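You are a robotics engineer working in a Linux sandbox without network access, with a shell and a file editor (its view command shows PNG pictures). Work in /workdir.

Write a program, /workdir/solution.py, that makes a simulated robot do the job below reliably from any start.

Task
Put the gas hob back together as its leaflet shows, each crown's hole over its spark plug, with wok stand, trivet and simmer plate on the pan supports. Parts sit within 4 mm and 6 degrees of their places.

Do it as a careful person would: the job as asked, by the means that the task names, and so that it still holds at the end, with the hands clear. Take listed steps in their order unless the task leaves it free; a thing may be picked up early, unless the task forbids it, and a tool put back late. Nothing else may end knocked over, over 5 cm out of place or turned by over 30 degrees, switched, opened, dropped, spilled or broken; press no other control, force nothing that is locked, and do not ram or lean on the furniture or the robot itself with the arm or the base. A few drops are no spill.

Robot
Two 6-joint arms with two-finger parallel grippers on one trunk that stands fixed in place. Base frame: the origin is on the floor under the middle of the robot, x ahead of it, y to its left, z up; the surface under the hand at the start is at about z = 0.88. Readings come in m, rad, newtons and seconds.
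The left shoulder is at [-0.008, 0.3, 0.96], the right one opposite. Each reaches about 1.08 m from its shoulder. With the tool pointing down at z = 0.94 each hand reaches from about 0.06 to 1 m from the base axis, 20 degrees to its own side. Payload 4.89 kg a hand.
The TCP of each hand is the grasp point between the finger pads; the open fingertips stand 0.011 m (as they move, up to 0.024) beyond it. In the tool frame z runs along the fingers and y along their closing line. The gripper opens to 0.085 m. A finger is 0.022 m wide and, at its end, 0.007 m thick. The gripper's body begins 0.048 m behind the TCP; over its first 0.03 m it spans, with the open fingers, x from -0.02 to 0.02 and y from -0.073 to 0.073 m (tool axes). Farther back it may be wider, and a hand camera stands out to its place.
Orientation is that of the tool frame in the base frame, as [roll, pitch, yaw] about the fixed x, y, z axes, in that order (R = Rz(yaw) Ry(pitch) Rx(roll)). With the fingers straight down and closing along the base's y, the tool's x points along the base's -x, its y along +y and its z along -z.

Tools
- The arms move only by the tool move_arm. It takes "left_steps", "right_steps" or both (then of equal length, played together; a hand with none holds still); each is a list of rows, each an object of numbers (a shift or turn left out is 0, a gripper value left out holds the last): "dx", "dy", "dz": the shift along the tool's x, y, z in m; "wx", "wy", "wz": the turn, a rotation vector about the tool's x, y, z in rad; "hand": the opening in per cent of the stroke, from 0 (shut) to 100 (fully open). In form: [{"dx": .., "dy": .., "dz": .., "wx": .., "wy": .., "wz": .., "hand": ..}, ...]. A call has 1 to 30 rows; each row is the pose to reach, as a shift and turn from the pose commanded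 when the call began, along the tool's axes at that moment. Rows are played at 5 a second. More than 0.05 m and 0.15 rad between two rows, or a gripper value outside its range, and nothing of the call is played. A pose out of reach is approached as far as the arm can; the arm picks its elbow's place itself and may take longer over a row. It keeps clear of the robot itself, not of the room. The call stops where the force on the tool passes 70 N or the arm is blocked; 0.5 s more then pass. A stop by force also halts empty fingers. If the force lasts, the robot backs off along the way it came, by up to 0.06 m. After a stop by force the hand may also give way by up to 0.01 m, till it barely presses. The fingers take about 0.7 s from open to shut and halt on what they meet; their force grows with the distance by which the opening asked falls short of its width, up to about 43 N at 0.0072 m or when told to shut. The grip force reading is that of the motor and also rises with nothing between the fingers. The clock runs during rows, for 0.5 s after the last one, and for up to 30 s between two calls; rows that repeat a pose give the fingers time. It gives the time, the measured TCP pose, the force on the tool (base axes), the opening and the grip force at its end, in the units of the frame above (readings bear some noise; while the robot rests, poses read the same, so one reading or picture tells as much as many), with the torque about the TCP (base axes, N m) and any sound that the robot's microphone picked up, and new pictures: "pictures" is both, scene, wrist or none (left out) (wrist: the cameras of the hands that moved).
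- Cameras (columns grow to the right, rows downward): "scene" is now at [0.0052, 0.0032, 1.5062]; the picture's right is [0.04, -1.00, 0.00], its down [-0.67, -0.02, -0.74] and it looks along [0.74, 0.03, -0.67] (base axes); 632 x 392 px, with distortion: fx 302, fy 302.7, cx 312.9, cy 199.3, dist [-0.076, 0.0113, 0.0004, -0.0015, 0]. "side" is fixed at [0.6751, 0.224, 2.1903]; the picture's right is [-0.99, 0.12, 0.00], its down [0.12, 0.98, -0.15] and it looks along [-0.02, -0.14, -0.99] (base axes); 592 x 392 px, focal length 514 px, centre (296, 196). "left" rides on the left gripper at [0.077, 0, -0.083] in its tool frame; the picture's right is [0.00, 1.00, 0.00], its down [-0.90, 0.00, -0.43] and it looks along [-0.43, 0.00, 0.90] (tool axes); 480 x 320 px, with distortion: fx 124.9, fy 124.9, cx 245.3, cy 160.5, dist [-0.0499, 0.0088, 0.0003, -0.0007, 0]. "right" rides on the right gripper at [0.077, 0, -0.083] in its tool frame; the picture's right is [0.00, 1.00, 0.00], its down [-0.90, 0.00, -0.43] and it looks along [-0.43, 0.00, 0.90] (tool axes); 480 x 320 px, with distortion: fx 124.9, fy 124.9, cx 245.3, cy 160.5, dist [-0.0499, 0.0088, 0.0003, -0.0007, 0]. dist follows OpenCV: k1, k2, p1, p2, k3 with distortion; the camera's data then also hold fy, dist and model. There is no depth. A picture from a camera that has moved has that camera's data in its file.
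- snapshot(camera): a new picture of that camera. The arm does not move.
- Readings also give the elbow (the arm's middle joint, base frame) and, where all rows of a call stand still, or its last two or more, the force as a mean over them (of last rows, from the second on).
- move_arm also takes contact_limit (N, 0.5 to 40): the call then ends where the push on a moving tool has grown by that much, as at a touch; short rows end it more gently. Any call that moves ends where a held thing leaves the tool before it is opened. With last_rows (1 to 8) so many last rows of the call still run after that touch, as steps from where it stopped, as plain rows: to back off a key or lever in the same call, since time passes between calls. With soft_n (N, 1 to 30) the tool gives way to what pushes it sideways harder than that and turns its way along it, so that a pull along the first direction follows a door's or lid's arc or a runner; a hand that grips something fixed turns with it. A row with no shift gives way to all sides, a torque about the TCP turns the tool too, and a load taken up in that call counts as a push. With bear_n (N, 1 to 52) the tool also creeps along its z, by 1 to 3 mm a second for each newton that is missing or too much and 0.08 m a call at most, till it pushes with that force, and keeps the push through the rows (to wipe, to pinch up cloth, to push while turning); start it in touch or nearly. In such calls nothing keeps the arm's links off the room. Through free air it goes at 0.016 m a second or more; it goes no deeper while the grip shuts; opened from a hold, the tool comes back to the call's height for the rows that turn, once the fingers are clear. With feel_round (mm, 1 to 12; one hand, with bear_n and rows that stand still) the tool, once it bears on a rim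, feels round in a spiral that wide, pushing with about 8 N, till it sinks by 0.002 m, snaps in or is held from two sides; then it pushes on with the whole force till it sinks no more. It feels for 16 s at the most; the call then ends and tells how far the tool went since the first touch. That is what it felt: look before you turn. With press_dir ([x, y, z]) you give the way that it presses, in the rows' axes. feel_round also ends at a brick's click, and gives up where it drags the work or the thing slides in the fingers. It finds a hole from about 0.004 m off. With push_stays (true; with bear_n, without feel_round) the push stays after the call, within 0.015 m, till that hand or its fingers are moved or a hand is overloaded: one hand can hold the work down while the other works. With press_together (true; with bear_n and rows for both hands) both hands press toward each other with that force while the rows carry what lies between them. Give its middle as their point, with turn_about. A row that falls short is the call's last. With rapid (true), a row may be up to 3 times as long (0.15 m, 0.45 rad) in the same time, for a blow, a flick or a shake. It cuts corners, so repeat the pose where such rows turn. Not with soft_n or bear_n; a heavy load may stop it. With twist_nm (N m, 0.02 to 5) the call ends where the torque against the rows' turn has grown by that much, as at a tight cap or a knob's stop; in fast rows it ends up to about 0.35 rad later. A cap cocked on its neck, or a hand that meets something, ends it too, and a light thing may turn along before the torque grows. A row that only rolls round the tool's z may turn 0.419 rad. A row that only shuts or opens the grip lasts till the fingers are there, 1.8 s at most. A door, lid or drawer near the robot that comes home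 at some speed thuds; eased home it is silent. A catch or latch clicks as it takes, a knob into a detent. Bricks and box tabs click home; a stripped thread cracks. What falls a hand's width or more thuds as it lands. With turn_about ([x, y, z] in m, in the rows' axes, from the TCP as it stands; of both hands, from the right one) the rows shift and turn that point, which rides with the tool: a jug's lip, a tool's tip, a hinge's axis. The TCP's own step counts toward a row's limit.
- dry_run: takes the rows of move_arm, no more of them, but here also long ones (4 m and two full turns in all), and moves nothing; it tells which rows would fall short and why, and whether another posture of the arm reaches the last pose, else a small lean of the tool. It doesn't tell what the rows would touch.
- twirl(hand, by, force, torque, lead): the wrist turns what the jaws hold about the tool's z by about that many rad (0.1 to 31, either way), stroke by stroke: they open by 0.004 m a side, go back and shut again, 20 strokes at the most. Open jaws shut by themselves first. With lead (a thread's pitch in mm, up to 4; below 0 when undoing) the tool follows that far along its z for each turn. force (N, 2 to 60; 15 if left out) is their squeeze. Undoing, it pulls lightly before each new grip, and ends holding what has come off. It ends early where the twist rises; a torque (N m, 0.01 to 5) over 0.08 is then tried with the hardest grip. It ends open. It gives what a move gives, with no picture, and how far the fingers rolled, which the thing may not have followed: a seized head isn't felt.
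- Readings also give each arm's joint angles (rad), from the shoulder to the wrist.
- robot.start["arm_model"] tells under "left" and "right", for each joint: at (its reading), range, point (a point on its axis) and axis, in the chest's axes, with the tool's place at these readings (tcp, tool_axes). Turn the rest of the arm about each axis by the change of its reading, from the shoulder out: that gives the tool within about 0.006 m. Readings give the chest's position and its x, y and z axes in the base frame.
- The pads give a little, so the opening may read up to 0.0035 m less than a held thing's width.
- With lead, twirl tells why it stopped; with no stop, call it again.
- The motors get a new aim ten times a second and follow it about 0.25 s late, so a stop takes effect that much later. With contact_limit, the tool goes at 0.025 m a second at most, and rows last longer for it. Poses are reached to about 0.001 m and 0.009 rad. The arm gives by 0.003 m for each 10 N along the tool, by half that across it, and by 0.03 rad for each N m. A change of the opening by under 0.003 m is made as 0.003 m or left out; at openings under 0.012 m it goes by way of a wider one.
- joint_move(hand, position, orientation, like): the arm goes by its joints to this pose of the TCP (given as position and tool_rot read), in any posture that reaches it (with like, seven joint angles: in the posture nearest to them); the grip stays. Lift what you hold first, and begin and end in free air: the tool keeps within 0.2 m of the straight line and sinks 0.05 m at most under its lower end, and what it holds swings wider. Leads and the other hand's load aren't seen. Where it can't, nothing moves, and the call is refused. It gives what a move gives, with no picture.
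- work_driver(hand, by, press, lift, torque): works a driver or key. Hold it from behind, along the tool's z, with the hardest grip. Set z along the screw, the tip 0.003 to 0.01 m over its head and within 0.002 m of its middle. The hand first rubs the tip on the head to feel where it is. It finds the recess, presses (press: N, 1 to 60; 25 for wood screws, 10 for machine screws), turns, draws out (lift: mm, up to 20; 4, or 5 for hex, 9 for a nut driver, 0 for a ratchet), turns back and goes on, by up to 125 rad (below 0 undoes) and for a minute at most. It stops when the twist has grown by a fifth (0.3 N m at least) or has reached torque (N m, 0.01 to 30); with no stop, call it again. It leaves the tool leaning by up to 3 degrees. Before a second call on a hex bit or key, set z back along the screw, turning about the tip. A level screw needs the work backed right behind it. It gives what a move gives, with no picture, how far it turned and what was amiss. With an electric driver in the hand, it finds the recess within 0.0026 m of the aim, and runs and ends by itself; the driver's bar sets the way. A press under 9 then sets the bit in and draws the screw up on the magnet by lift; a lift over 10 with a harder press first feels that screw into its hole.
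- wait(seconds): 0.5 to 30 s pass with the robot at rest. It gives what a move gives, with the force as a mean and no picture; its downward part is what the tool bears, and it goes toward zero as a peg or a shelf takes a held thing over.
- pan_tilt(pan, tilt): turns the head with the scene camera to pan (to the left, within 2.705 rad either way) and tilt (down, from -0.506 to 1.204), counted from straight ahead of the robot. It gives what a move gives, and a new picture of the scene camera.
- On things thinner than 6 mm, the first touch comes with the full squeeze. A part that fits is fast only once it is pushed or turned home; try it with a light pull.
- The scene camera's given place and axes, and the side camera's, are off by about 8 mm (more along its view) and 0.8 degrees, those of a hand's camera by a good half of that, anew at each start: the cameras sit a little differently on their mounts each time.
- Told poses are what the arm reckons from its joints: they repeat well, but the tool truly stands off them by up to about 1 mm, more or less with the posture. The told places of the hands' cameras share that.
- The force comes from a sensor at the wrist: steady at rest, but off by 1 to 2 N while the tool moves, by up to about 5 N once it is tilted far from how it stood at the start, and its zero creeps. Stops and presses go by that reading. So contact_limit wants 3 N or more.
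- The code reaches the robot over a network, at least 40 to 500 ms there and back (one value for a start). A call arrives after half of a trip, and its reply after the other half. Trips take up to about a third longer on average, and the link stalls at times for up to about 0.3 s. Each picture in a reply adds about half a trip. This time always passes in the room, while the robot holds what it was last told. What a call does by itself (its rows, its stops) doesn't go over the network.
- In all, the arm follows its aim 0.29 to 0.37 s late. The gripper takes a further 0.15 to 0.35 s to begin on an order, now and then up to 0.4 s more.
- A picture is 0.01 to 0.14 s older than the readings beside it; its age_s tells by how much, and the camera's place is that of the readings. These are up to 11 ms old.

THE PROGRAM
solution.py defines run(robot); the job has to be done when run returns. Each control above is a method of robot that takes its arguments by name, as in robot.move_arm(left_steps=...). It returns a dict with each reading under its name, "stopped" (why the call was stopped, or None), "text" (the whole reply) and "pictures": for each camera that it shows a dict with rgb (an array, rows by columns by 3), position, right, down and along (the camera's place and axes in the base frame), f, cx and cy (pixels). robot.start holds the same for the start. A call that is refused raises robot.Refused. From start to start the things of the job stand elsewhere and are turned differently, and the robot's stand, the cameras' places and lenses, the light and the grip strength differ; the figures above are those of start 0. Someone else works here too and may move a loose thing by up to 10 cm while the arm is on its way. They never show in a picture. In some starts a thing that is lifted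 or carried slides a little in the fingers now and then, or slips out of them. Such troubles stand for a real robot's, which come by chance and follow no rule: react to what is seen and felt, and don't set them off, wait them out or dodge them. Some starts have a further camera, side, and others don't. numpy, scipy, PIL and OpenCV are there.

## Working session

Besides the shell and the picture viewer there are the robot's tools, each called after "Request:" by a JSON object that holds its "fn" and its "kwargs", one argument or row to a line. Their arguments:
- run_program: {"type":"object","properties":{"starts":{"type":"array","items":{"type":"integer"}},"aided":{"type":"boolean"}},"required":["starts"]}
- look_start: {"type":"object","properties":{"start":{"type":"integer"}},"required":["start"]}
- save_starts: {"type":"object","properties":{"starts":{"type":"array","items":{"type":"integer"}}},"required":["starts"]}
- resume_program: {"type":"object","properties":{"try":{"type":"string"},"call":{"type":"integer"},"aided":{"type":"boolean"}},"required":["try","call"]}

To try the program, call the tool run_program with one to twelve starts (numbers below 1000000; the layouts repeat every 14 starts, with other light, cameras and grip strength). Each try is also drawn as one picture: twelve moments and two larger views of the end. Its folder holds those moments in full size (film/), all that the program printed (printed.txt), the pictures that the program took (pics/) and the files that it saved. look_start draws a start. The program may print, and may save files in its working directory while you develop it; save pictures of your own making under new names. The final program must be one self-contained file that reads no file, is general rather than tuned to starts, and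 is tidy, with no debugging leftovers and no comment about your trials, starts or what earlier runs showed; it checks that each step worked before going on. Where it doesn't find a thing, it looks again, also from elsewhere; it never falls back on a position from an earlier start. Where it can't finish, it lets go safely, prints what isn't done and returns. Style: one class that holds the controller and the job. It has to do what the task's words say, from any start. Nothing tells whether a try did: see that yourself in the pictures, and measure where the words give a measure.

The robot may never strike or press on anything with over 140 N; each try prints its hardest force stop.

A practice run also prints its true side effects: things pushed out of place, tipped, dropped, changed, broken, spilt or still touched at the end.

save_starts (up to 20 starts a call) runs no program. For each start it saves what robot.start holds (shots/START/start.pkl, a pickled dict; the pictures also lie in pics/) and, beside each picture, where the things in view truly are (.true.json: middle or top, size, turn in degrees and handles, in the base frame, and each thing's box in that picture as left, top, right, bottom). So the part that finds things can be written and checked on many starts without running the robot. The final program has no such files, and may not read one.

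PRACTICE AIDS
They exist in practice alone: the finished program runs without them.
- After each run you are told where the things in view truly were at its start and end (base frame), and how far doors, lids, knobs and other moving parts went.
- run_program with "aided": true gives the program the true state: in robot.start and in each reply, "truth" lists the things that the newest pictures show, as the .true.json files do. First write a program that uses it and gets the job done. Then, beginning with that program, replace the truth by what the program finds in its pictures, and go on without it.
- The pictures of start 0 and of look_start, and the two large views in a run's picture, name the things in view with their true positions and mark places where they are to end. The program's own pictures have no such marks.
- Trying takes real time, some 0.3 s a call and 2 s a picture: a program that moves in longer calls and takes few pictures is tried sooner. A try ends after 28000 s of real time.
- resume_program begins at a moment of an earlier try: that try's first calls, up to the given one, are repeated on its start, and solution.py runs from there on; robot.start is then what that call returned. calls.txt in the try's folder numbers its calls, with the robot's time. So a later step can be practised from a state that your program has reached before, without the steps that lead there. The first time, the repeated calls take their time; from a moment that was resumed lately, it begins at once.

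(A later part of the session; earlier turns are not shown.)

```bash
cd /workdir && cat src/c_camera.py src/d_room.py
```

```text
    # ------------------------------------------------------------------ cameras

    def view(self, name):
        """The named camera's picture in the last reply, with what is needed to measure in it."""
        picture = self.reply['pictures'][name]
        rgb = np.asarray(picture['rgb'], np.float32)
        view = Record(
            rgb=rgb, gray=rgb.mean(2), tone=(rgb / (.9 * np.percentile(rgb, 90, axis=(0, 1)))).min(2).astype(np.float32),
            hand=name if name in HANDS else None,
            focal=np.array([picture['f'], picture.get('fy', picture['f'])]),
            centre=np.array([picture['cx'], picture['cy']]) - .5,
            lens=np.array(picture.get('dist', np.zeros(5)), float), free=np.ones(rgb.shape[:2], np.float32))
        view.dim = np.sqrt(cv2.GaussianBlur(view.gray, (0, 0), .6) / 255)
        if view.hand:
            view.pose = self.base_pose(name)
            view.free = self.past_the_hand(view, self.width(name))
        else:
            axes = np.column_stack([picture[key] for key in ('right', 'down', 'along')])
            view.pose = np.array(picture['position'], float), Rotation.from_matrix(axes).as_matrix()
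        return view

    def past_the_hand(self, view, width):
        """1 for the pixels of a hand camera that do not show the hand itself, else 0."""
        rows, columns = view.gray.shape
        pixels = np.dstack(np.meshgrid(np.arange(1.5, columns, 4), np.arange(1.5, rows, 4)))
        flat = cv2.undistortPoints(((pixels - view.centre) / view.focal).reshape(-1, 1, 2), np.eye(3), view.lens)
        rays = np.c_[flat[:, 0], np.ones(len(flat))] @ CAMERA_AXES.T
        rays[:, 1] = abs(rays[:, 1]) + 1e-9
        free = np.ones(len(rays), bool)
        for low, high in hand_boxes(width):
            a, b = (low - .004 - CAMERA_AT) / rays, (high + .004 - CAMERA_AT) / rays
            enter, leave = np.minimum(a, b).max(1), np.maximum(a, b).min(1)
            free &= (enter > leave) | (leave < 0)
        free = cv2.resize(free.reshape(pixels.shape[:2]).astype(np.float32), (columns, rows))
        return (free > .99).astype(np.float32)

    def look(self, hand, p, R, width=None):
        self.move(hand, p, R, width, pictures='wrist')
        return self.view(hand)

    def camera(self, view):
        """Where the camera of a view was, and its axes."""
        p, R = self.to_hob(view.hand or 'right', *view.pose)
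        if view.hand:
            mount = self.arms[view.hand].mount
            p, R = p + R @ (CAMERA_AT + mount[:3]), R @ CAMERA_AXES @ rot(mount[3:])
        return p, R

    def project(self, view, points):
        p, R = self.camera(view)
        seen = (points - p) @ R
        depth = np.maximum(seen[..., 2], 1e-3)
        x, y = seen[..., 0] / depth, seen[..., 1] / depth
        r, (k1, k2, p1, p2, k3) = x * x + y * y, view.lens
        gain = 1 + r * (k1 + r * (k2 + r * k3))
        pixels = np.stack([x * gain + 2 * p1 * x * y + p2 * (r + 2 * x * x),
                           y * gain + 2 * p2 * x * y + p1 * (r + 2 * y * y)], -1) * view.focal + view.centre
        pixels[r > 6] = -99
        return pixels

    def sample(self, view, points, image=None):
        """What a view shows at a table of points; NaN where it does not show them."""
        pixels = self.project(view, points).astype(np.float32)
        values = cv2.remap(view.gray if image is None else image, pixels, None, cv2.INTER_LINEAR)
        values[cv2.remap(view.free, pixels, None, cv2.INTER_LINEAR) < .99] = np.nan
        return values

    @staticmethod
    def grid(low, high, pitch, z):
        x, y = np.meshgrid(*(np.arange(a, b + pitch / 2, pitch) for a, b in zip(low, high)), indexing='ij')
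        return np.dstack([x, y, np.full_like(x, z)])

    @staticmethod
    def blend(layers, share=.5):
        """The quantile over the layers of those that hold a value at a place."""
        ranked = np.sort(layers, axis=0)
        count = np.isfinite(ranked).sum(0)
        rank = np.round(share * np.maximum(count - 1, 0)).astype(int)
        return np.take_along_axis(ranked, rank[None], 0)[0]

    def edges(self, view, points, outward, reach):
        """The strongest dark-to-light edge within reach (pixels) of each point of an outline.

        Gives its pixel, the outward direction in the picture, and whether there is one.
        """
        pixels = self.project(view, points)
        along = self.project(view, points + 1e-3 * np.cross(UP, outward)) - pixels
        across = along[:, ::-1] * [-1, 1] / (np.linalg.norm(along, axis=1)[:, None] + 1e-9)
        across *= np.sign((across * (self.project(view, points + 1e-3 * outward) - pixels)).sum(1))[:, None]
        shifts = np.arange(-reach - 2, reach + 2.1, .25)
        line = (pixels[:, None] + across[:, None] * shifts[:, None]).transpose(2, 0, 1)[::-1]
        slope = 4 * gaussian_filter1d(map_coordinates(view.gray, line, order=1), 2.5, order=1)
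        peak, row = slope[:, 8:-8].argmax(1) + 8, np.arange(len(points))
        a, b, c = slope[row, peak - 1], slope[row, peak], slope[row, peak + 1]
        found = (b >= np.maximum(a, c)) & (b > 10) & (map_coordinates(view.free, line, order=1).min(1) > .99)
        shift = shifts[peak] + .125 * (a - c) / np.minimum(a - 2 * b + c, -1e-6)
        return pixels + across * shift[:, None], across, found

    # ------------------------------------------------------------------ the hob's frame

    def spot_hob(self, views):
        """Sets both arms' frames roughly, from the dark rectangle of the glass."""
        for arm in self.arms.values():
            arm.origin, arm.yaw = COUNTER * UP, 0.
        table = self.grid((-1.3, -1.3), (1.3, 1.3), .01, GLASS[2])
        light = self.blend([self.sample(v, table) / np.percentile(v.gray, 85) for v in views])
        dark = np.nan_to_num(np.clip((.35 - light) / .15, -1, 1))
        stamp, best = self.grid((-.42, -.42), (.42, .42), .01, 0), (-np.inf,)
        for yaw in np.arange(-90, 90, 1.5) * DEG:
            outside = (abs(stamp @ spin(yaw)) - GLASS)[..., :2].max(2)
            inner, border = outside < 0, abs(outside - .02) < .02
            rim = abs(outside + .02) < .02
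            kernel = (inner / inner.sum() + rim / rim.sum()) / 2 - border / border.sum()
            score = cv2.filter2D(dark.astype(np.float32), -1, kernel)
            best = max(best, (score.max(), yaw, tuple(table.reshape(-1, 3)[score.argmax()])))
        score, yaw, middle = best
        if toward(yaw) @ middle < 0:
            yaw += np.pi
        for arm in self.arms.values():
            arm.origin, arm.yaw = at(middle, COUNTER), yaw
        return score > 1

    def find_hob(self):
        views = [self.view(name) for name in ('scene', *HANDS)]
        for pan in (-.5, 0, -1, .5, None):
            if self.spot_hob(views):
                return
            if pan is not None:
                self.reply = self.robot.pan_tilt(pan=pan, tilt=.7)
                views.append(self.view('scene'))
        raise RuntimeError('the hob is not in sight')

    def fit_glass(self, hand, views):
        """Fits the camera's mount and the arm's frame to the glass's edges; gives the misfit."""
        arm = self.arms[hand]
        run = np.linspace(-.96, .96, 50)[:, None]
        outward = np.repeat(toward(np.arange(4) * np.pi / 2), 50, 0)
        outline = (outward + np.tile(run, (4, 1)) * np.cross(UP, outward)) * GLASS

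        def settle(x):
            arm.mount, arm.origin, arm.yaw = x[:6], at(x[6:8], arm.origin[2]), x[8]

        def silhouette(view):
            behind = ((outline - self.camera(view)[0]) * outward).sum(1) > 0
            return outline + np.outer(behind, GLASS[2] * UP)

        def misfit(x):
            settle(x)
            parts = [((self.project(view, points) - pixels) * across).sum(1) - x[9]
                     for view, points, pixels, across in marks]
            return np.concatenate(parts + [x[:6] * 30])

        x = np.r_[arm.mount, arm.origin[:2], arm.yaw, 0]
        for reach in (16, 8, 3, 2):
            marks = []
            for view in views:
                points = silhouette(view)
                pixels, across, found = self.edges(view, points, outward, reach)
                marks.append((view, points[found], pixels[found], across[found]))
            fit = least_squares(misfit, x, loss='cauchy', f_scale=reach / 6, x_scale='jac')
            x = fit.x
            settle(x)
        return np.median(abs(fit.fun)) if len(fit.fun) > 40 * len(views) else np.inf

    def calibrate(self, hand):
        """Feels the height of the glass and looks at its front left corner from all sides."""
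        arm = self.arms[hand]
        corner = GLASS * [-1, 1, 0]
        spot = corner + [.04, -.04, 0]
        self.move(hand, at(spot, .2), down(0), STROKE)
        self.move(hand, at(spot, .045), down(0), 0)
        if not self.touch(hand, at(spot, .015)):
            raise RuntimeError('the glass is not where it was seen')
        arm.origin = arm.origin + UP * (self.pose(hand)[0][2] - tip_length(0) - GLASS[2])
        self.rise(hand, .1)
        views = []
        for x, y, z, heading, lean in CALIBRATION:
            R = down(heading * DEG, lean * DEG)
            p = corner + [x, y, z] - R @ CAMERA_AT
            if self.solve(hand, p, R, .1) is not None:
                views.append(self.look(hand, p, R, STROKE))
        if self.fit_glass(hand, views) > .4:
            raise RuntimeError('the edges of the glass are not clear')
        arm.calibrated = True
        return views

    # ------------------------------------------------------------------ obstacles and routes

    def bare(self, view):
        """1 for the pixels that look like the empty counter: light, pale and smooth."""
        counter = np.nanpercentile(self.sample(view, self.table[::4, ::4], view.rgb)[self.worktop[::4, ::4]], 65, axis=0)
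        tone = cv2.GaussianBlur(view.rgb / counter.astype(np.float32), (0, 0), 1)
        light = tone.mean(2)
        plain = (light > .55) & (np.ptp(tone, axis=2) < .15 * light) & (np.hypot(*np.gradient(light)) < .04)
        return cv2.erode(plain.astype(np.float32), np.ones((3, 3)))

    def map_obstacles(self, views):
        """Carves a height map: space is free where the counter or a known part is seen through it."""
        x, y = self.table[..., 0], self.table[..., 1]
        aisle = (x < -.44) & (y < .76) | (x < -.22) & (y < .36) | (x < GLASS[0] + .012) & (y < GLASS[1] + .012)
        known = aisle.copy()
        for part in self.parts.values():
            if part.place is not None:
                known |= apart(self.table, part.place) < part.radius + .012 + part.height / 2
        floors = [(known | (self.sample(v, self.table, self.bare(v)) > .5)).astype(np.float32) for v in views]
        levels = np.r_[np.arange(0, .05, .005), np.arange(.05, .161, .01)]
        self.heights = np.zeros_like(x)
        for z, above in zip(levels, np.r_[levels[1:], TALL]):
            through = 0
            for view, floor in zip(views, floors):
                eye = self.camera(view)[0]
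                gain, (row, column) = eye[2] / max(eye[2] - z, .02), (eye[:2] - MAP_LOW) / MAP_PITCH
                warp = np.array([[gain, 0, column * (1 - gain)], [0, gain, row * (1 - gain)]])
                through = through + cv2.warpAffine(floor, warp, floor.shape[::-1], flags=cv2.WARP_INVERSE_MAP)
            self.heights[(through < 1.5) & (self.heights >= z - .011)] = above
        disc = cv2.getStructuringElement(cv2.MORPH_ELLIPSE, (9, 9))
        bulk = cv2.morphologyEx(self.heights, cv2.MORPH_OPEN, disc)
        tall = cv2.dilate(bulk, disc)
        self.heights = np.where(tall > .11, tall, np.minimum(self.heights, np.clip(bulk, .03, .06)))
        self.heights[aisle] = 0
        self.heights[(x > .34) | (y < -GLASS[1] - .04) & (x > -GLASS[0])] = TALL

    def relief(self, *without):
        """The height map with the hob, the supports and the other parts on it; the bare counter lies at -1."""
        heights = np.where(self.heights > 0, self.heights, -1)
        areas = [((abs(self.table) < GLASS).all(2), GLASS[2])]
        areas += [(apart(self.table, at(middle, 0)) < radius, top) for middle, radius, top in FIXTURES]
        areas += [(apart(self.table, part.place) < part.radius, part.place[2] + part.height)
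                  for part in self.parts.values() if part.place is not None and part.name not in without]
        for support in self.supports:
            if support.done:
                x, y, _ = (self.table - support.goal).transpose(2, 0, 1)
                edge = np.maximum(abs(x) - FRAME[0], abs(y) - FRAME[1])
                areas.append(((edge < .005) & ((edge > -.005) | (abs(x - CROSSBAR) < .005)), .019))
                for cross in support.crosses:
                    off = abs(self.table[..., :2] - cross)
                    areas.append(((edge < .005) & (off.min(2) < .004) & (off.max(2) > .03), .051))
        for area, top in areas:
            heights[area] = np.maximum(heights[area], top)
        return heights

    def note_obstacle(self, hand):
        """Enters in the height map that something stands under the fingertips, and ends the step."""
        (p, R), width = self.pose(hand), self.width(hand)
        for side in (1, -1):
            tip = p + R @ [0, side * (width / 2 + .004), tip_length(width)]
            near = apart(self.table, tip) < .005
            self.heights[near] = np.maximum(self.heights[near], tip[2])
        raise RuntimeError('something is in the way of the fingers')

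    @staticmethod
    def cloud(width, count):
        """Points of the hand in tool axes, blurred the more the farther they are from the fingertips."""
        random = np.random.default_rng(0)
        camera = [(.03, 0, -.11), (.1, .025, -.065)]
        clouds = []
        for (low, high), blur in zip([*hand_boxes(width), camera], (.002, .005, .01, .01, .01)):
            points = random.uniform(low, high, (count, 3)) + random.normal(0, blur, (count, 3)) * [1, 1, 0]
            points[:, 2] = high[2] - (high[2] - points[:, 2]) ** 2 / (high[2] - low[2])
            clouds += [points, points * [-1 if high[0] == -low[0] else 1, -1, 1]]
        return np.vstack(clouds)

    @staticmethod
    def crowding(heights, points):
        """The share of the points that lie under the height map."""
        cell = np.clip(np.round((points[..., :2] - MAP_LOW) / MAP_PITCH).astype(int), 0, np.array(heights.shape) - 1)
        return np.clip((heights[cell[..., 0], cell[..., 1]] - points[..., 2]) / .002, 0, 1).mean()

    def lane(self, part, start, end):
        """The way for a part that leads over the fewest things and keeps over the counter, in case it falls."""
        heights, table = self.relief(part.name)[::3, ::3], self.table[::3, ::3]
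        void = (table[..., 0] < -GLASS[0] - .03) & (table[..., 1] < GLASS[1] + .06) | (table[..., 0] < -.44)
        flat, toll = (heights > 0) & (table[..., 1] > GLASS[1]), 1
        for things, margin, price in ((flat, .005, 3), (heights > .014, .02, 6), (heights > .05, .06, 20), (void, 0, 20)):
            room = distance_transform_edt(~things) * 3 * MAP_PITCH - part.radius
            toll = toll + price * np.clip((margin - room) / (part.radius + margin), 0, 1)
        steps = [(i, j) for i, j in product(range(-2, 3), repeat=2) if np.gcd(i, j) == 1]
        offsets = [i * toll.shape[1] + j for i, j in steps]
        toll[:, [0, 1, -2, -1]] = 1e3
        graph = diags(toll.ravel()) @ diags(np.hypot(*np.transpose(steps)), offsets, (toll.size,) * 2)
        table = table.reshape(-1, 3)
        cell, last = (apart(table, p).argmin() for p in (start, end))
        onward, points = dijkstra(graph, indices=last, return_predecessors=True)[1], [start]
        while cell != last:
            cell = onward[cell]
            points.append(at(table[cell], start[2]))
        points = np.array(points + [end])
        run = np.r_[0, np.cumsum(apart(points[1:], points[:-1]) + 1e-9)]
        points = interp1d(run, points, axis=0)(np.linspace(0, run[-1], 31))
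        return np.vstack([start, gaussian_filter1d(points, 1, axis=0, mode='nearest')[1:-1], end])

    def travel(self, hand, p, R, width=None, clear=.075, load=None, **options):
        """Goes up, across by the freest way with the fingertips that high, and down to the pose.

        load: points of the part that it holds, in the tool's axes.
        """
        p0, R0 = self.pose(hand)
        swing = self.swing(hand, p, R0, R)
        heights, cloud = self.relief(), self.cloud(max(self.width(hand), width or 0), 30)
        shares, routes = np.linspace(0, 1, 31), []
        vias = [(p0 + p) / 2, *self.grid((-.3, -.05), (.1, .55), .15, 0).reshape(-1, 3)]
        ways = [(interp1d([0, .5, 1], [p0, via, p], axis=0)(shares), np.zeros(3), 0) for via in vias]
        if load is not None:
            heights, cloud, middle = self.relief(self.held.name), np.vstack([cloud, load]), load.mean(0)
            ways = [(way, offset, .5) for way, offset, _ in ways]
            ways.append((self.lane(self.held, p0 + R0 @ middle, p + R @ middle), middle, 0))
        levels = clear + tip_length(min(self.width(hand), STROKE if width is None else width)) + np.array([0, .02, .045, .075])
        for (early, late), level in product(((0, 1), (0, .5), (.5, 1), (.3, .7)), levels):
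            turns = swing(np.clip((shares - early) / (late - early), 0, 1))
            turned, ends = cloud @ turns.as_matrix().transpose(0, 2, 1), np.maximum([p0[2], p[2]], level)
            for (way, offset, extra), high in product(ways, (False, True)):
                points = way - turns.apply(offset)
                points[:, 2] = ends.max() if high else np.interp(shares, [0, 1], ends)
                cost = np.linalg.norm(np.diff([p0, *points, p], axis=0), axis=1).sum() - .01 * (late - early) + extra
                routes.append((cost + 300 * self.crowding(heights, points[:, None] + turned), points, turns))
        for _, points, turns in sorted(routes, key=lambda route: route[0]):
            if all(self.solve(hand, points[k], turns[k].as_matrix()) is not None for k in (15, 8, 22)):
                return self.follow(hand, np.vstack([p0, points, p]), turns[np.r_[0, :31, 30]], width, **options)
        raise RuntimeError(f'no way leads the {hand} arm there')

    def park(self, hand):
        if not self.arms[hand].parked:
            self.travel(hand, *self.to_hob(hand, PARK[hand], down(0)))
            self.arms[hand].parked = True

    def reach(self, hand, p, R):
        """Joint angles for a pose that the arm can take with ease, coming from above; else None."""
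        q = self.solve(hand, p, R, .1)
        return q if q is not None and (p[2] > .12 or self.solve(hand, at(p, .12), R, .1) is not None) else None

    def freest(self, hand, poses, width, without=()):
        """The cost and the index of the reachable pose that keeps the hand clearest of things."""
        heights, cloud = self.relief(*without), self.cloud(width, 300)
        roll, best = self.joints(hand)[5], (np.inf, None)
        costs = [self.crowding(heights, p + cloud @ R.T) for p, R in poses]
        for k in np.argsort(costs):
            q = self.reach(hand, *poses[k]) if costs[k] < best[0] else None
            if q is not None:
                best = min(best, (costs[k] + 2e-4 * abs(q[5] - roll), k))
        return best

    def hover(self, hand, poses, width, without=(), above=.02, **options):
        """Goes to a point above the freest of the poses, and gives that pose."""
        k = self.freest(hand, poses, width, without)[1]
        if k is None:
            raise RuntimeError(f'a pose is out of reach of the {hand} arm')
        p, R = poses[k]
        self.travel(hand, p + above * UP, R, width, **options)
        return p, R

    def look_down(self, hand, eye, leans=(0, 15), headings=np.arange(-180, 180, 15)):
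        """Takes a picture with the hand's camera at the eye; None if the arm cannot get it there."""
        for lean in leans:
            poses = [(eye - R @ CAMERA_AT, R) for R in (down(a * DEG, lean * DEG) for a in headings)]
            cost, k = self.freest(hand, poses, STROKE)
            if cost < .003:
                self.travel(hand, *poses[k], STROKE, clear=.06, pictures='wrist')
                return self.view(hand)
        return None

    def use(self, hand):
        """Gets the other arm out of the way, and this one calibrated."""
        for other in HANDS:
            if other != hand:
                self.park(other)
        self.hand = hand
        if not self.arms[hand].calibrated:
            self.travel(hand, np.array([-.25, .3, .25]), down(0))
            self.surveyed += self.calibrate(hand)
```

```bash
cd /workdir && cat src/e_find.py
```

```text
    # ------------------------------------------------------------------ finding the parts

    @staticmethod
    def grain(layers):
        """The run of the edges in some layers, as complex numbers of twice their angle."""
        field = []
        for layer in layers:
            gx, gy = np.gradient(cv2.GaussianBlur(layer, (5, 5), .7))
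            steepest = np.maximum(cv2.dilate(np.nan_to_num(np.hypot(gx, gy)), np.ones((5, 5))), .02)
            slope = (gx + 1j * gy) / steepest
            field.append((slope * abs(slope)) ** 2)
        return np.nansum(field, 0) / np.maximum(np.isfinite(field).sum(0), 1)

    def spot(self, part, views, low, high):
        """The best few places for the part in a region, going by its outline and tones."""
        pitch, (z, *radii) = .002, part.outline
        table = self.grid(np.subtract(low, part.radius), np.add(high, part.radius), pitch, z)
        layers = np.array([self.sample(view, table, view.tone) for view in views])
        stamp = self.grid((-.08, -.08), (.08, .08), pitch, 0) @ [1, 1j, 0]
        ring = sum(np.exp(-.5 * ((abs(stamp) - r) / .001) ** 2) for r in radii)
        score = fftconvolve(self.grain(layers), ring / ring.sum() * np.exp(-2j * np.angle(stamp)), 'same').real
        tone = self.blend(layers)
        for inner, outer, darkest, lightest in part.tones:
            band = 1. * (abs(abs(stamp) * 1e3 - (inner + outer) / 2) <= (outer - inner) / 2)
            mean = (fftconvolve(np.nan_to_num(tone), band, 'same')
                    / np.maximum(fftconvolve(np.isfinite(tone), band, 'same'), .5))
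            score -= 2 * abs(mean - np.clip(mean, darkest, lightest))
        for other in self.parts.values():
            if other is not part and other.place is not None and other.place[2] < GLASS[2]:
                score[apart(table, other.place) < other.radius + part.radius - .012] = -1
        places = []
        for _ in range(5):
            place = table.reshape(-1, 3)[score.argmax()]
            places.append((score.max(), grounded(place)))
            score[apart(table, place) < .012] = -1
        return places

    def contrast(self, views, points, signs, image='tone'):
        """How well edges show in the views. A row of points holds their insides, then their outsides."""
        inside, outside = np.split(np.array([self.sample(v, points, vars(v)[image]) for v in views]), 2, axis=2)
        rise = (outside - inside) / np.sqrt(abs(outside - inside) + .03)
        seen = np.maximum(np.isfinite(rise).sum((0, 2)), .6 * rise[:, 0].size)
        return np.nansum(np.where(signs == 0, abs(rise), rise * signs), (0, 2)) / seen

    def match(self, part, views, places, angles, chosen=slice(None)):
        """How well the part's edges show in the views, for each of its trial poses."""
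        pairs = part.pairs[:, chosen].reshape(-1, 3)
        turned = np.exp(1j * angles)[:, None] * (pairs @ [1, 1j, 0])
        points = np.dstack([turned.real, turned.imag, np.broadcast_to(pairs[:, 2], turned.shape)])
        return self.contrast(views, points + places[:, None], part.signs[chosen])

    def fit(self, part, views, place):
        """The match, place and turn of the part, from a guess within some 6 mm."""
        for span, pitch in ((.0075, .0015), (.0015, .0005)):
            places = self.grid(place[:2] - span, place[:2] + span, pitch, place[2]).reshape(-1, 3)
            place = places[self.match(part, views, places, np.zeros(len(places)), ~part.marks).argmax()]
        angle = 0.
        if part.fold:
            angles = np.arange(0, 360 / part.fold, 1.5) * DEG
            angle = angles[self.match(part, views, np.tile(place, (len(angles), 1)), angles, part.marks).argmax()]
        steps = np.stack(np.meshgrid(*[[0, -1, 1]] * 3), -1).reshape(-1, 3)
        for size in np.repeat([.0006, .0003], 4):
            places, angles = place + steps * [size, size, 0], angle + steps[:, 2] * size / .03
            scores = self.match(part, views, places, angles)
            place, angle = places[scores.argmax()], angles[scores.argmax()]
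        return scores.max(), place, angle

    def search(self, part, views, low, high):
        """The best fit of the part in a region of the counter."""
        fits = [(rough, self.fit(part, views, place)) for rough, place in self.spot(part, views, low, high)]
        return max(fits, key=lambda pair: pair[0] / 2 + pair[1][0])[1]

    def spot_astray(self, model, views, middle):
        """The best place near a point for each of many tilts, as (match, pose), going by the outline.

        A pose is the place, the turn about x and y as the rise that it gives the rim, and the turn about z.
        """
        pitch, (z, *radii) = .002, model.outline
        margin = int(model.radius / pitch) + 6
        reach = .07 + margin * pitch
        tables = np.array([self.grid(middle[:2] - reach, middle[:2] + reach, pitch, level)
                           for level in np.arange(-.03, .115, pitch)])
        volume = np.array([self.grain([self.sample(v, table, v.dim) for v in views]) for table in tables])
        inner = np.array([(16, 44), (margin, tables.shape[1] - margin), (margin, tables.shape[2] - margin)])
        places = tables[tuple(slice(*span) for span in inner)].reshape(-1, 3)
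        angles, found = np.linspace(0, 2 * np.pi, 40, endpoint=False), []
        for rise in product(np.arange(-3, 4) * .006, repeat=2):
            if np.hypot(*rise) < .0195:
                tilt, score = rot(np.r_[rise, 0] / model.radius), 0
                for r, angle in product(radii, angles):
                    shift = np.roll(np.round(tilt @ at(r * toward(angle), z) / pitch).astype(int), 1)
                    block = volume[tuple(slice(*span) for span in inner + shift[:, None])]
                    score = score + (block * np.exp(-2j * angle)).real / (len(radii) * len(angles))
                found.append((score.max(), np.r_[places[score.argmax()], rise, 0]))
        return sorted(found, key=lambda pair: -pair[0])

    def fit_astray(self, model, views, pose):
        """The match and the pose of a part that may lie at any height and tilt, from a close guess."""
        def scores(poses, chosen):
            turns = Rotation.from_rotvec(poses[:, 3:] * [1, 1, 0] / model.radius) * Rotation.from_euler('z', poses[:, 5:])
            points = poses[:, None, :3] + model.pairs[:, chosen].reshape(-1, 3) @ turns.as_matrix().transpose(0, 2, 1)
            return self.contrast(views, points, model.signs[chosen], 'dim')

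        steps = np.array([(*step, 0) for step in product((0, -1, 1), repeat=5)]) * [.5, .5, 1, 1, 1, 0]
        for size in (.002, .002, .001, .001, .0005):
            poses = pose + size * steps
            pose = poses[scores(poses, ~model.marks).argmax()]
        if model.fold:
            poses = pose + np.outer(np.arange(0, 360 / model.fold, 1.5) * DEG, np.eye(6)[5])
            pose = poses[scores(poses, model.marks).argmax()]
        return scores(pose[None], slice(None))[0], pose

    def search_astray(self, part, views, middle):
        """The best match, place, tilt and turn of a part that has fallen near a point."""
        model = Record(**DIM_SHAPES.get(part.name, SHAPES[part.name]))
        fits = [(rough, *self.fit_astray(model, views, pose)) for rough, pose in self.spot_astray(model, views, middle)[:5]]
        rough, score, pose = max(fits, key=lambda fit: fit[0] + fit[1])
        return rough + score, pose[:3], rot(pose[3:] * [1, 1, 0] / part.radius), pose[5]
```

```bash
cd /workdir && cat src/f_carry.py
```

```text
    def survey(self, hand, parts):
        """Looks over the counter from several stations and notes where the parts lie."""
        views = [self.look_down(hand, at(station, .4), (-15, 0, 15), (-90, -150, 90, 0)) for station in SURVEY]
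        views = [view for view in views if view is not None]
        for part in parts:
            score, place, angle = self.search(part, views, (-.45, .3), (.28, .8))
            if score > part.sure / 2:
                part.place, part.angle = place, angle
        return views

    def look_at(self, hand, part, place):
        """A close view of the part, taken from straight above if the arm can."""
        eye = place + UP * max(.135, part.height + .03 + 1.7 * part.radius)
        for shift in ((0, 0, 0), (-.03, 0, .02), (-.07, -.02, .04), (-.1, -.04, .08)):
            view = self.look_down(hand, eye + shift)
            if view is not None:
                return view
        raise RuntimeError(f'the {hand} camera cannot get near the {part.name}')

    def measure(self, hand, part):
        """Measures a part on the counter from close by; gives the view, or None if it is not about there."""
        for _ in range(3):
            guess, view = part.place, self.look_at(hand, part, part.place)
            fits = self.fit(part, [view], guess), self.search(part, [view], guess[:2] - .12, guess[:2] + .12)
            score, place, angle = max(fits, key=lambda fit: fit[0])
            if score < part.sure:
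                break
            part.place, part.angle, part.tilt, part.astray = place, angle, np.eye(3), False
            if apart(place, guess) < .02:
                return view
        return None

    def hunt(self, hand, part, middle):
        """Looks from several sides for a part that may lie anyhow near a point; gives a view if it is there."""
        views = [self.look_at(hand, part, at(middle, max(part.goal[2], .025)))]
        eye, R = self.camera(views[0])[0], self.pose(hand)[1]
        for shift in ((0, .08, 0), (.06, 0, 0), (0, -.08, 0)):
            views.append(self.look_down(hand, eye + R @ shift, headings=[np.arctan2(-R[1, 0], -R[0, 0]) / DEG]))
        score, place, tilt, angle = self.search_astray(part, [view for view in views if view], middle)
        self.note('hunt', score, place * 1e3, rotvec(tilt) / DEG, angle / DEG, 'from', middle * 1e3)
        if score < .3:
            return None
        part.place, part.angle, part.tilt, part.astray = place, angle, tilt, True
        if place[2] < .004 and place[1] - part.radius > GLASS[1] - .002:
            part.place = at(place, 0)
            return self.measure(hand, part)
        return views[0]

    def locate(self, hand, part):
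        """Finds the part: where it was, else near there, else anywhere on the counter, else farther round."""
        last = part.place
        view = None if part.astray else self.measure(hand, part)
        view = view or self.hunt(hand, part, last)
        if not view:
            self.survey(hand, [part])
            view = self.measure(hand, part)
        for shift in .09 * toward(np.arange(4) * np.pi / 2):
            with suppress(RuntimeError):
                view = view or self.hunt(hand, part, last + shift)
        if not view:
            part.place = last
            raise RuntimeError(f'the {part.name} is not to be found')
        return view

    # ------------------------------------------------------------------ carrying a part

    def stopovers(self, part):
        """Free spots of the counter within reach of an arm that also reaches the part's burner."""
        hands = [hand for hand in HANDS if self.reach(hand, part.goal, down(0)) is not None]
        room = distance_transform_edt(self.worktop & (self.relief(part.name) < 0)) * MAP_PITCH - part.radius
        room, table = room[::5, ::5].ravel(), self.table[::5, ::5].reshape(-1, 3)
        spots = []
        for k in np.argsort(.1 * apart(table, part.goal) - np.minimum(room, .03)):
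            if room[k] > .008 and all(apart(table[k], spot) > .04 for spot in [part.place, *spots]):
                if any(self.solve(hand, table[k] + .12 * UP, down(0), .2) is not None for hand in hands):
                    spots.append(table[k])
            if len(spots) == 3:
                break
        return spots

    def plan(self, part):
        """The cheapest way to carry the part to its place, or else to a stopover; one astray needs a stopover."""
        heights, cloud = self.relief(part.name), self.cloud(part.hold.opening, 300)
        seats = self.relief(part.name, part.covers, part.after)
        turns = np.arange(-180, 180, 30) * DEG
        if part.fold:
            turns = wrap(part.goal_angle - part.angle + np.arange(part.fold) * 2 * np.pi / part.fold)
        legs = [(1e-4 * abs(turn), part.goal, turn) for turn in turns if not part.astray]
        detour = .002 * (1 + 4 * part.stops) * (not part.astray)
        legs += [(detour + 1e-4 * (k + abs(turn)), spot, turn)
                 for k, spot in enumerate(self.stopovers(part)) for turn in np.arange(-180, 180, 60) * DEG]
        picks = []
        for cost, p, R in part.hold.poses:
            p, R = spin(part.angle) @ p, spin(part.angle) @ R
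            pick = part.place + part.tilt @ p, part.tilt @ R
            cost += self.crowding(heights, pick[0] + cloud @ pick[1].T) + .02 * abs(pick[1][2, 1])
            picks.append((cost, p, R, pick))
        best = Record(cost=.1 if part.astray else .03, hand=None)
        for cost, p, R, pick in sorted(picks, key=lambda pick: pick[0]):
            for hand in HANDS:
                start = cost + 3e-4 * (hand != self.hand)
                if start >= best.cost or self.reach(hand, *pick) is None:
                    continue
                for extra, goal, turn in legs:
                    put = goal + spin(turn) @ p, spin(turn) @ R
                    if start + extra < best.cost:
                        total = start + extra + self.crowding(seats, put[0] + cloud @ put[1].T)
                        if total < best.cost and self.reach(hand, *put) is not None:
                            best = Record(cost=total, hand=hand, offset=p, axes=R, goal=goal, turn=turn)
        return best

    def approach(self, part, view=None):
        """Brings the open fingers over the part, checks that it is still there, and gives the plan."""
        way = self.plan(part)
        while way.hand and (view is None or view.hand != way.hand):
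            self.use(way.hand)
            view = self.locate(way.hand, part)
            way = self.plan(part)
        if not way.hand:
            raise RuntimeError(f'no arm can get at the {part.name}')
        hover = part.place + part.tilt @ way.offset + UP * (part.height - part.hold.tip + .018)
        self.travel(way.hand, hover, part.tilt @ way.axes, part.hold.opening, pictures='wrist')
        last = self.view(way.hand)
        if not part.astray:
            score, place, _ = self.fit(part, [last], part.place)
            if score < .6 * part.sure or apart(place, part.place) > .004:
                raise RuntimeError(f'the {part.name} has been moved')
            part.place = self.fit(part, [view, last], part.place)[1]
        return way

    def take(self, part, way):
        """Grips the part and lifts it a little."""
        hand, hold, p, R = way.hand, part.hold, part.place + part.tilt @ way.offset, part.tilt @ way.axes
        closing, doubt = tip_length(hold.width) - tip_length(hold.opening), .003 * part.astray
        self.move(hand, p + UP * (part.height - hold.tip + .003 + doubt), R)
        if hold.wedge:
            deep = p - hold.wedge * UP
            self.move(hand, deep, R, step=.004, pressing=True)
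            self.play(hand, [(deep, spin(a * DEG) @ R) for a in (4, 8, 8, 0, -8, -8, 0) * 2 + (0,)], pressing=True)
        elif hold.tip < .002 or part.astray:
            self.touch(hand, p - UP * (closing + .005 - doubt / 2), 3)
            floor = self.pose(hand)[0][2] + closing + .0005
            if floor > p[2] + .003 + doubt:
                self.note_obstacle(hand)
            self.move(hand, at(p, floor), R)
        else:
            self.descend(hand, p)
        if not hold.wedge:
            self.grip(hand, hold.squeeze)
        sunk = p[2] - self.pose(hand)[0][2]
        self.held, way.offset = part, way.offset - sunk * UP
        self.move(hand, p + (.02 - sunk) * UP, R, step=.004, pressing=True, pictures='wrist' if hold.wedge else 'none')
        if not self.holds(hand, part):
            raise RuntimeError(f'the fingers missed the {part.name}')
        if hold.wedge and not part.astray:
            p = self.pose(hand)[0]
            score, place, angle = self.fit(part, [self.view(hand)], p - way.offset)
            self.note('in hand', score, (p - place - way.offset) * 1e3, wrap(angle - part.angle) / DEG)
            if score > part.sure and abs(wrap(angle - part.angle)) < 10 * DEG:
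                way.offset, way.turn, part.angle = p - place, way.turn - wrap(angle - part.angle), angle

    def holds(self, hand, part):
        if part.hold.wedge:
            return self.width(hand) > STROKE + .001
        return abs(self.width(hand) - part.hold.width) < .003

    def put(self, part, way, goal, turn):
        """Carries the held part to the goal and sets it down, feeling round if it rests too high."""
        hand, p, R = way.hand, goal + spin(turn) @ way.offset, spin(turn) @ way.axes
        ring = part.radius * toward(np.linspace(0, 2 * np.pi, 24)) - way.offset
        load = np.vstack([ring, ring - .01 * UP]) @ way.axes
        self.travel(hand, p + .02 * UP, R, clear=max(goal[2] + .02, .04) + part.hold.tip, load=load, step=.035,
                    pictures='wrist')
        self.view(hand)
        if not self.holds(hand, part):
            raise RuntimeError(f'the {part.name} has slipped out')
        self.move(hand, p + .018 * UP, R)
        self.touch(hand, p - .008 * UP)
        if goal is part.goal:
            if self.pose(hand)[0][2] > p[2] + part.slack:
                self.play(hand, [self.pose(hand)] * 3, bear_n=7, feel_round=4, press_dir=(-R[2]).tolist())
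            if self.pose(hand)[0][2] > p[2] + part.slack + .002:
                raise RuntimeError(f'the {part.name} does not go down')
        self.held, part.place, part.angle, part.tilt, part.astray = None, goal, part.angle + turn, np.eye(3), False
        p, R = self.pose(hand)
        self.grip(hand, part.hold.release)
        self.slip_off(hand, p + .025 * UP, R)

    def slip_off(self, hand, p, R):
        """Moves slowly away from a part; the stop that comes when it leaves the fingers is expected."""
        try:
            self.move(hand, p, R, step=.004)
        except RuntimeError:
            self.move(hand, p, R, step=.004)

    @staticmethod
    def in_place(part, place, angle):
        twist = wrap(angle - part.goal_angle, 2 * np.pi / part.fold) if part.fold else 0
        return apart(place, part.goal) < .0028 and abs(place[2] - part.goal[2]) < .0028 and abs(twist) < 4.5 * DEG

    def inspect(self, part):
        """Looks whether the part sits in its place; if not, it is astray."""
        view = self.look_at(self.hand, part, part.goal)
        if part.covers and part.covers != 'wok crown':
            crown = self.parts[part.covers]
            rim = crown.goal + crown.height * UP + (crown.radius - .001) * toward(np.linspace(0, 2 * np.pi, 60))
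            self.note('check', part.name, np.mean(self.sample(view, rim[None], view.tone) > .25))
            part.done = np.mean(self.sample(view, rim[None], view.tone) > .25) < .12
        else:
            model = Record(**SEATED_SHAPES.get(part.name, SHAPES[part.name]))
            score, place, angle = self.fit(model, [view], part.goal)
            self.note('check', part.name, score, (place - part.goal)[:2] * 1e3, (angle - part.goal_angle) / DEG)
            part.done = score > model.sure and self.in_place(part, place, angle)
        part.place, part.astray, part.shaken = part.goal, not part.done, False
        if not part.done:
            raise RuntimeError(f'the {part.name} does not sit right')

    def carry(self, part, view=None):
        """Takes the part to its place, or to a stopover on the way there."""
        way = self.way = self.approach(part, view)
        self.take(part, way)
        self.put(part, way, way.goal, way.turn)
        if way.goal is part.goal:
            self.inspect(part)
        else:
            part.stops = 0 if view else part.stops + 1

    def rescue(self, part):
        """Finds a part that is astray. A cap near its place is pushed home; all else goes to the counter."""
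        view = self.locate(self.hand, part)
        if self.in_place(part, part.place, part.angle) and part.tilt[2, 2] > np.cos(5 * DEG):
            part.done, part.astray = True, False
        elif np.linalg.norm(part.place - part.goal) < .014 and 'cap' in part.name:
            (self.drag if part.after else self.nudge)(self.hand, part)
            self.inspect(part)
        elif part.astray and part.name not in LARGE_CAP:
            self.carry(part, view)
        elif part.astray:
            self.push_to_edge(part)
```

```bash
cd /workdir && cat src/g_cap.py src/h_supports.py src/i_job.py
```

```text
    # ------------------------------------------------------------------ the large cap

    def push_to_edge(self, part):
        """Slides the cap in the V of half open fingers to the left edge of the glass, in the right arm's reach."""
        heights, cloud, opening = self.relief(part.name), self.cloud(.05, 100), .05
        back, z = np.sqrt(part.radius ** 2 - (opening / 2) ** 2) + .011, .001 + tip_length(opening)
        disc = part.radius * toward(np.linspace(0, 2 * np.pi, 60))
        pushes = []
        for x in np.r_[part.place[0], np.arange(-.17, .1, .015)]:
            end = np.array([x, GLASS[1] + part.radius + .001, 0])
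            if self.solve('right', end + [.01, part.radius + .005, .02], rolled(12.5 * DEG), .15) is None:
                continue
            if apart(end, part.place) < .004:
                return
            heading = np.arctan2(*(end - part.place)[1::-1])
            way = np.linspace(part.place - .008 * toward(heading), end, 12)
            tools = way - back * toward(heading) + z * UP
            for hand, R in product(HANDS, (down(heading), down(heading + np.pi))):
                if self.reach(hand, tools[0], R) is not None and self.reach(hand, tools[-1], R) is not None:
                    cost = self.crowding(heights, tools[:, None] + cloud @ R.T) + self.crowding(heights, way[:, None] + disc)
                    pushes.append((cost + .002 * (hand != self.hand) + .02 * apart(end, part.place), hand, tools, R, end))
        if not pushes:
            raise RuntimeError(f'no arm can get at the {part.name}')
        cost, hand, tools, R, end = min(pushes, key=lambda push: push[0])
        self.note('push', hand, cost * 1e3, end * 1e3)
        self.use(hand)
        self.travel(hand, tools[0] + .02 * UP, R, opening)
        self.descend(hand, tools[0])
        self.touch(hand, tools[-1], 6, .005)
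        part.place = end
        self.move(hand, self.pose(hand)[0] + (tools[0] - tools[-1]) * .004 / apart(tools[0], tools[-1]) + .02 * UP)

    def upend(self, hand, part):
        """Tips the cap up against the edge of the glass with one fingertip, and pinches it by its faces."""
        opening, across, R = part.hold.opening, 2 * part.radius, rolled(12.5 * DEG)
        tip = np.array([0, opening / 2, tip_length(opening)])
        start = part.place + [0, part.radius + .004, 0] - R @ tip
        self.travel(hand, start + .02 * UP, R, opening)
        self.move(hand, start + .008 * UP, R)
        if not self.touch(hand, start - .005 * UP, 3) or self.pose(hand)[0][2] > start[2] + .003:
            raise RuntimeError(f'the counter beside the {part.name} is not free')
        if not self.touch(hand, self.pose(hand)[0] - [0, .014, 0]):
            raise RuntimeError(f'the {part.name} is not at the edge of the glass')
        pivot = self.pose(hand)[0] + R @ tip - [0, across, 0]
        self.move(hand, self.pose(hand)[0] - [0, .0028, 0], R, step=.002)
        slopes = np.linspace(0, 100 * DEG, 51)
        turns = np.array([rolled(a) for a in np.interp(slopes, [15 * DEG, 95 * DEG], [12.5 * DEG, -40 * DEG])])
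        rays = np.c_[0 * slopes, np.cos(slopes), np.sin(slopes)]
        points = pivot + (across - .0028 - .001 * rays[:, 2:]) * rays - turns @ tip
        for piece, step in ((slice(4), .002), (slice(3, None), .005)):
            self.follow(hand, points[piece], Rotation.from_matrix(turns[piece]), step=step, turn=.04, pressing=True)
        self.slip_off(hand, points[-1] + .006 * UP, turns[-1])
        R, length = rolled(-13 * DEG), across - .025 + tip_length(.005)
        self.move(hand, pivot + [0, .0025, 0] - length * R[:, 2], R, step=.005, turn=.08)
        self.grip(hand, 0)
        self.held, self.way = part, Record(offset=np.array([0, 0, -.052]), axes=np.eye(3))
        rolls = np.linspace(-13, 50, 22) * DEG
        turns = Rotation.from_matrix([rolled(a) for a in rolls])
        lift = np.interp(rolls, [-13 * DEG, 15 * DEG, 50 * DEG], [0, .004, .035])
        self.follow(hand, pivot + [0, .0025, 0] + np.outer(lift, UP) - turns.apply([0, 0, length]), turns,
                    step=.02, turn=.1, pressing=True)
        if not self.holds(hand, part):
            raise RuntimeError(f'the fingers missed the {part.name}')

    def lay(self, hand, part):
        """Rests the far rim of the pinched cap on its crown, and draws the lower finger out from under it."""
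        R, opening = rolled(65 * DEG), .02
        p = part.goal - [0, part.radius - .003, 0] - R @ [0, .0025, .1017]
        disc = part.radius * toward(np.linspace(0, 2 * np.pi, 24))[:, [0, 2, 1]] + [0, 0, .052]
        self.travel(hand, p + .025 * UP, R, clear=.075, load=disc, step=.03, turn=.1, pictures='wrist')
        self.view(hand)
        self.move(hand, p + .015 * UP, R, step=.01)
        if not self.holds(hand, part):
            raise RuntimeError(f'the {part.name} has slipped out')
        self.touch(hand, p - .012 * UP, 3)
        self.held, part.place = None, part.goal
        self.grip(hand, opening)
        tips = part.goal + np.array([(0, .036, .012), (0, .043, .007), (0, .047, 0), (0, .056, -.002), (0, .07, 0)])
        for tip in tips:
            self.slip_off(hand, tip - R @ [0, opening / 2, tip_length(opening)], R)
        self.rise(hand, .12)

    def nudge(self, hand, part):
        """Centres a cap that lies on its crown by pushing it from four sides with the shut fingers."""
        for u in toward(np.array([-90, 180, 90, 0]) * DEG):
            end = part.goal + u * (part.radius + abs(u) @ [.007, .011, 0]) + UP * (tip_length(0) - .001)
            poses = [(end + u * (abs(u) @ [.009, .016, 0]), down(side * np.pi / 2)) for side in (1, -1)]
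            p, R = self.hover(hand, poses, 0, (part.name,), .012, clear=part.goal[2] + .015)
            if not self.touch(hand, p, 3, .003):
                self.touch(hand, end, 3)
                self.move(hand, p + .012 * UP, R)

    def drag(self, hand, part):
        """Centres the cap inside the wok ring by bearing on it with the shut fingers."""
        top = part.place + UP * (part.height + tip_length(0))
        p, R = self.hover(hand, [(top, down(a * DEG)) for a in range(-180, 180, 30)], 0, above=.01)
        self.touch(hand, p - .008 * UP, 3)
        self.move(hand, self.pose(hand)[0] + at(part.goal - part.place, 0), R, step=.001, bear_n=4)
        self.rise(hand, .09)

    def carry_large_cap(self, part):
        """The cap is wider than the fingers open, so it has to be stood on its rim to be gripped."""
        if self.held is None:
            self.locate(self.hand, part)
            self.push_to_edge(part)
            self.use('right')
            self.locate('right', part)
            if abs(part.place[1] - GLASS[1] - part.radius) > .006:
                raise RuntimeError(f'the {part.name} is not at the edge of the glass')
            self.upend('right', part)
        self.lay('right', part)
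        self.nudge('right', part)
        self.inspect(part)

    # ------------------------------------------------------------------ the pan supports

    @staticmethod
    def frame_pairs():
        """Points on and beside the bars of a support's frame, in its own axes."""
        bars = [((x, y, 0), (side, 0, 0)) for x in (-FRAME[0], CROSSBAR)
                for y in np.linspace(-.12, .12, 13) for side in (1, -1)]
        bars += [((x, y, 0), (0, side, 0)) for y in (-FRAME[1], FRAME[1])
                 for x in np.linspace(-.19, .15, 15) for side in (1, -1)]
        points, outward = np.array(bars).transpose(1, 0, 2)
        return np.vstack([points + .003 * outward, points + .008 * outward])

    def fit_leaning(self, views, y):
        """The match, the middle of the top bar and the lean of a support that stands near y."""
        pairs = self.frame_pairs() + [FRAME[0], 0, 0]

        def tops(trials):
            return np.c_[trials[:, :2], .008 + 2 * FRAME[0] * np.cos(trials[:, 2])]

        def scores(trials):
            turns = Rotation.from_euler('yz', trials[:, 2:] + [np.pi / 2, 0]).as_matrix()
            return self.contrast(views, tops(trials)[:, None] + pairs @ turns.transpose(0, 2, 1), np.ones(len(pairs) // 2))

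        trials = np.array(list(product(np.arange(.28, .4, .007), y + np.arange(-.1, .1, .004), np.array([8, 14, 20]) * DEG, [0])))
        best, steps = trials[scores(trials).argmax()], np.array(list(product((0, -1, 1), repeat=4)))
        for size in np.repeat([.003, .0015, .0007], 5):
            trials = best + size * steps * [1, 1, 4, 6]
            best = trials[scores(trials).argmax()]
        return scores(best[None])[0], tops(best[None])[0], best[2]

    def swing_path(self, hand, support, top, lean):
        """The tool's path that lets a support down like a lid; its top bar rolls between the pads."""
        slope = np.linspace(np.pi / 2 + lean, 3 * DEG, 41)
        rays = np.c_[-np.cos(slope), 0 * slope, np.sin(slope)]
        low = np.maximum(np.cos(slope), 0)[:, None]
        steer = np.clip(support.goal[1] - top[1], -.012, .012)
        bars = top - .39 * rays[0] + (.39 + .012 * low) * rays + low * [0, steer, .008]
        leans = np.interp(slope, [5 * DEG, 62 * DEG], [0, 83 * DEG])
        x, y, _ = top - self.to_hob(hand, self.arms[hand].points[0], np.eye(3))[0]
        for handle, side in product(support.handles, (-1, 1)):
            headings = np.interp(slope, [75 * DEG, 95 * DEG], [0, .8 * np.arctan2(y + handle, x)])
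            turns = np.array([down(*angles) @ spin(side * np.pi / 2) for angles in zip(headings, leans)])
            points = bars + [0, handle, 0] - .008 * turns[:, :, 2]
            if all(self.solve(hand, p, R, .12) is not None for p, R in zip(points[::5], turns[::5])):
                return points, turns
        raise RuntimeError(f'the {hand} arm cannot swing the {support.name}')

    def lower_support(self, hand, support):
        """Takes a leaning support by its top bar and lays it down on the hob."""
        y = support.goal[1]
        points, turns = self.swing_path(hand, support, np.array([.335, y - .01, .39]), 14 * DEG)
        self.travel(hand, np.array([0, y, .24]), turns[26], .04, clear=.12)
        views = [self.look(hand, np.array([x, points[0, 1], z]), turns[0]) for x, z in ((.14, .35), (.2, .4))]
        score, top, lean = self.fit_leaning(views, y)
        self.note('leaning', score, top * 1e3, lean / DEG)
        if score < .3:
            self.move(hand, np.array([0, y, .24]), turns[26])
            return
        points, turns = self.swing_path(hand, support, top, lean)
        self.move(hand, points[0] - .04 * turns[0][:, 2], turns[0])
        self.touch(hand, points[0], step=.005)
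        if not .007 < self.grip(hand, 0) < .015:
            self.grip(hand, .04)
            self.move(hand, points[0] - .1 * turns[0][:, 2], turns[0], step=.02)
            raise RuntimeError(f'the fingers missed the {support.name}')
        hinge = top[0] - 2 * FRAME[0] * np.sin(lean)
        support.place = np.array([hinge - FRAME[0] - .004, (top[1] + support.goal[1]) / 2, 0])
        self.follow(hand, points, Rotation.from_matrix(turns), step=.02, turn=.07)
        self.touch(hand, at(points[-1], .01), 18)
        self.grip(hand, .022)
        self.rise(hand, .1, .02)

    def pinch(self, hand, support, point, heading):
        """Shuts the fingers on a bar of a lying support; the hand gives way, and so measures where it lies."""
        for shift in (0, .025, -.025):
            R = down(heading * DEG + support.goal_angle)
            across = R[:, 1]
            p = support.place + spin(support.goal_angle) @ point + tip_length(.009) * UP
            poses = [(p + shift * across, R), (p + shift * across, spin(np.pi) @ R)]
            start, R = self.hover(hand, poses, .04, above=.06 - point[2], clear=.06)
            blocked = self.touch(hand, start, 5, .005) and self.pose(hand)[0][2] > start[2] + .004
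            if not blocked:
                self.play(hand, [self.pose(hand)] * 8, 0, soft_n=2)
                if .005 < self.width(hand) < .012:
                    support.place = support.place + across * (across @ (self.pose(hand)[0] - p))
                    self.note('pinch', support.place * 1e3, rotvec(R.T @ self.pose(hand)[1]) / DEG)
                    return R
                self.grip(hand, .03)
        raise RuntimeError(f'the fingers do not find the {support.name}')

    def align_support(self, hand, support, goal):
        """Feels where a lying support is and tells whether that is the goal; if not, lifts it there."""
        self.pinch(hand, support, *support.pinches[0])
        self.grip(hand, .03)
        R = self.pinch(hand, support, *support.pinches[1])
        there = apart(support.place, goal) < .0018
        if not there:
            p = self.pose(hand)[0]
            q = at(goal + spin(support.goal_angle) @ support.pinches[1][0], p[2])
            self.move(hand, p + .012 * UP, R, step=.003)
            self.move(hand, q + .012 * UP, R, step=.003, pressing=True)
            self.touch(hand, q - .01 * UP, 12)
            support.place = goal
        self.grip(hand, .03)
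        self.rise(hand, .1, .02)
        return there

    def fit_support(self, support):
        """Lays the support down if it still leans, and brings it to its place.

        While its neighbour has yet to come down, it is kept a little farther out.
        """
        self.use('right')
        if support.place is None:
            self.lower_support('right', support)
        if support.place is None:
            support.place = support.goal + [.012, 0, 0]
        if any(other.place is None for other in self.supports):
            self.align_support('right', support, support.goal + [0, .006 * np.sign(support.goal[1]), 0])
            return
        for _ in range(3):
            support.done = support.done or self.align_support('right', support, support.goal)
        if not support.done:
            raise RuntimeError(f'the {support.name} does not stay in its place')

    # ------------------------------------------------------------------ the job

    def prepare(self):
        """Finds the hob, the parts and what else stands on the counter."""
        self.find_hob()
        self.use('left' if self.solve('left', np.array([0, .45, .1]), down(0), .1) is not None else 'right')
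        self.rise(self.hand, .29)
        views = self.survey(self.hand, self.parts.values())
        self.map_obstacles(self.surveyed + views)

    def recover(self):
        """After a step has failed: sets down what is still held, notes what fell, and gets the hand clear."""
        hand, part = self.hand, self.held
        if part is not None and self.holds(hand, part):
            self.rise(hand, min(self.pose(hand)[0][2] + .02, .13), .006)
            if part.name in LARGE_CAP:
                return
            self.put(part, self.way, self.stopovers(part)[0] if part.astray else part.place.copy(), 0.)
        elif part is not None:
            p, R = self.arms[hand].behind
            self.held, part.place, part.astray = None, grounded(p - R @ self.way.axes.T @ self.way.offset), True
            for other in self.parts.values():
                if other.done and (other.name in ACCESSORIES) == (part.name in ACCESSORIES):
                    other.shaken |= apart(other.place, part.place) < other.radius + part.radius + .05
        p, R = self.pose(hand)
        self.move(hand, p, R, min(self.width(hand) + .007, STROKE))
        self.slip_off(hand, at(p, max(p[2], min(p[2] + .03, .13))), R)

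    def attempt(self, step, thing):
        """Runs a step on a part or a support, and makes ready for another go if it fails."""
        try:
            return step(thing)
        except self.troubles as trouble:
            self.note('TROUBLE', trouble)
            thing.failures += 1
            if thing.failures > 9:
                raise
        try:
            self.recover()
        except self.troubles as trouble:
            self.note('TROUBLE2', trouble)
            self.recover()

    def next_step(self):
        """What is to be done next and with which thing; None when all is in place."""
        parts = self.parts.values()
        covered = [part.covers for part in parts if part.done]
        for part in parts:
            if part.astray:
                return self.rescue, part
        for part in parts:
            if part.shaken and part.name not in covered:
                return self.inspect, part
        for step, names in ((self.carry, CROWNS), (self.carry, CAPS), (self.carry_large_cap, LARGE_CAP),
                            (self.fit_support, SUPPORTS), (self.carry, ACCESSORIES)):
            waiting = [thing for thing in (*parts, *self.supports) if thing.name in names and not thing.done]
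            if waiting and step == self.carry:
                ready = [part for part in waiting if not part.after or self.parts[part.after].done]
                return step, min(ready, key=lambda part: self.plan(part).cost + .002 * part.failures)
            if waiting:
                return step, min(waiting, key=lambda thing: thing.place is not None)
        return None

    def work(self):
        self.prepare()
        for step, thing in iter(self.next_step, None):
            self.attempt(step, thing)

    def run(self):
        """Does the job; whatever happens, it ends with empty hands clear of the hob."""
        try:
            self.work()
        except self.troubles as trouble:
            print('Giving up:', trouble)
            with suppress(*self.troubles):
                self.recover()
        with suppress(*self.troubles):
            if self.held is not None:
                self.touch(self.hand, at(self.pose(self.hand)[0], 0))
                self.grip(self.hand, self.held.hold.opening)
            self.rise(self.hand, .2)
            self.park(self.hand)
        undone = [thing.name for thing in (*self.parts.values(), *self.supports) if not thing.done]
        print('Not in place: ' + ', '.join(undone) if undone else 'The hob is back together.')


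def run(robot):
    HobJob(robot).run()
```

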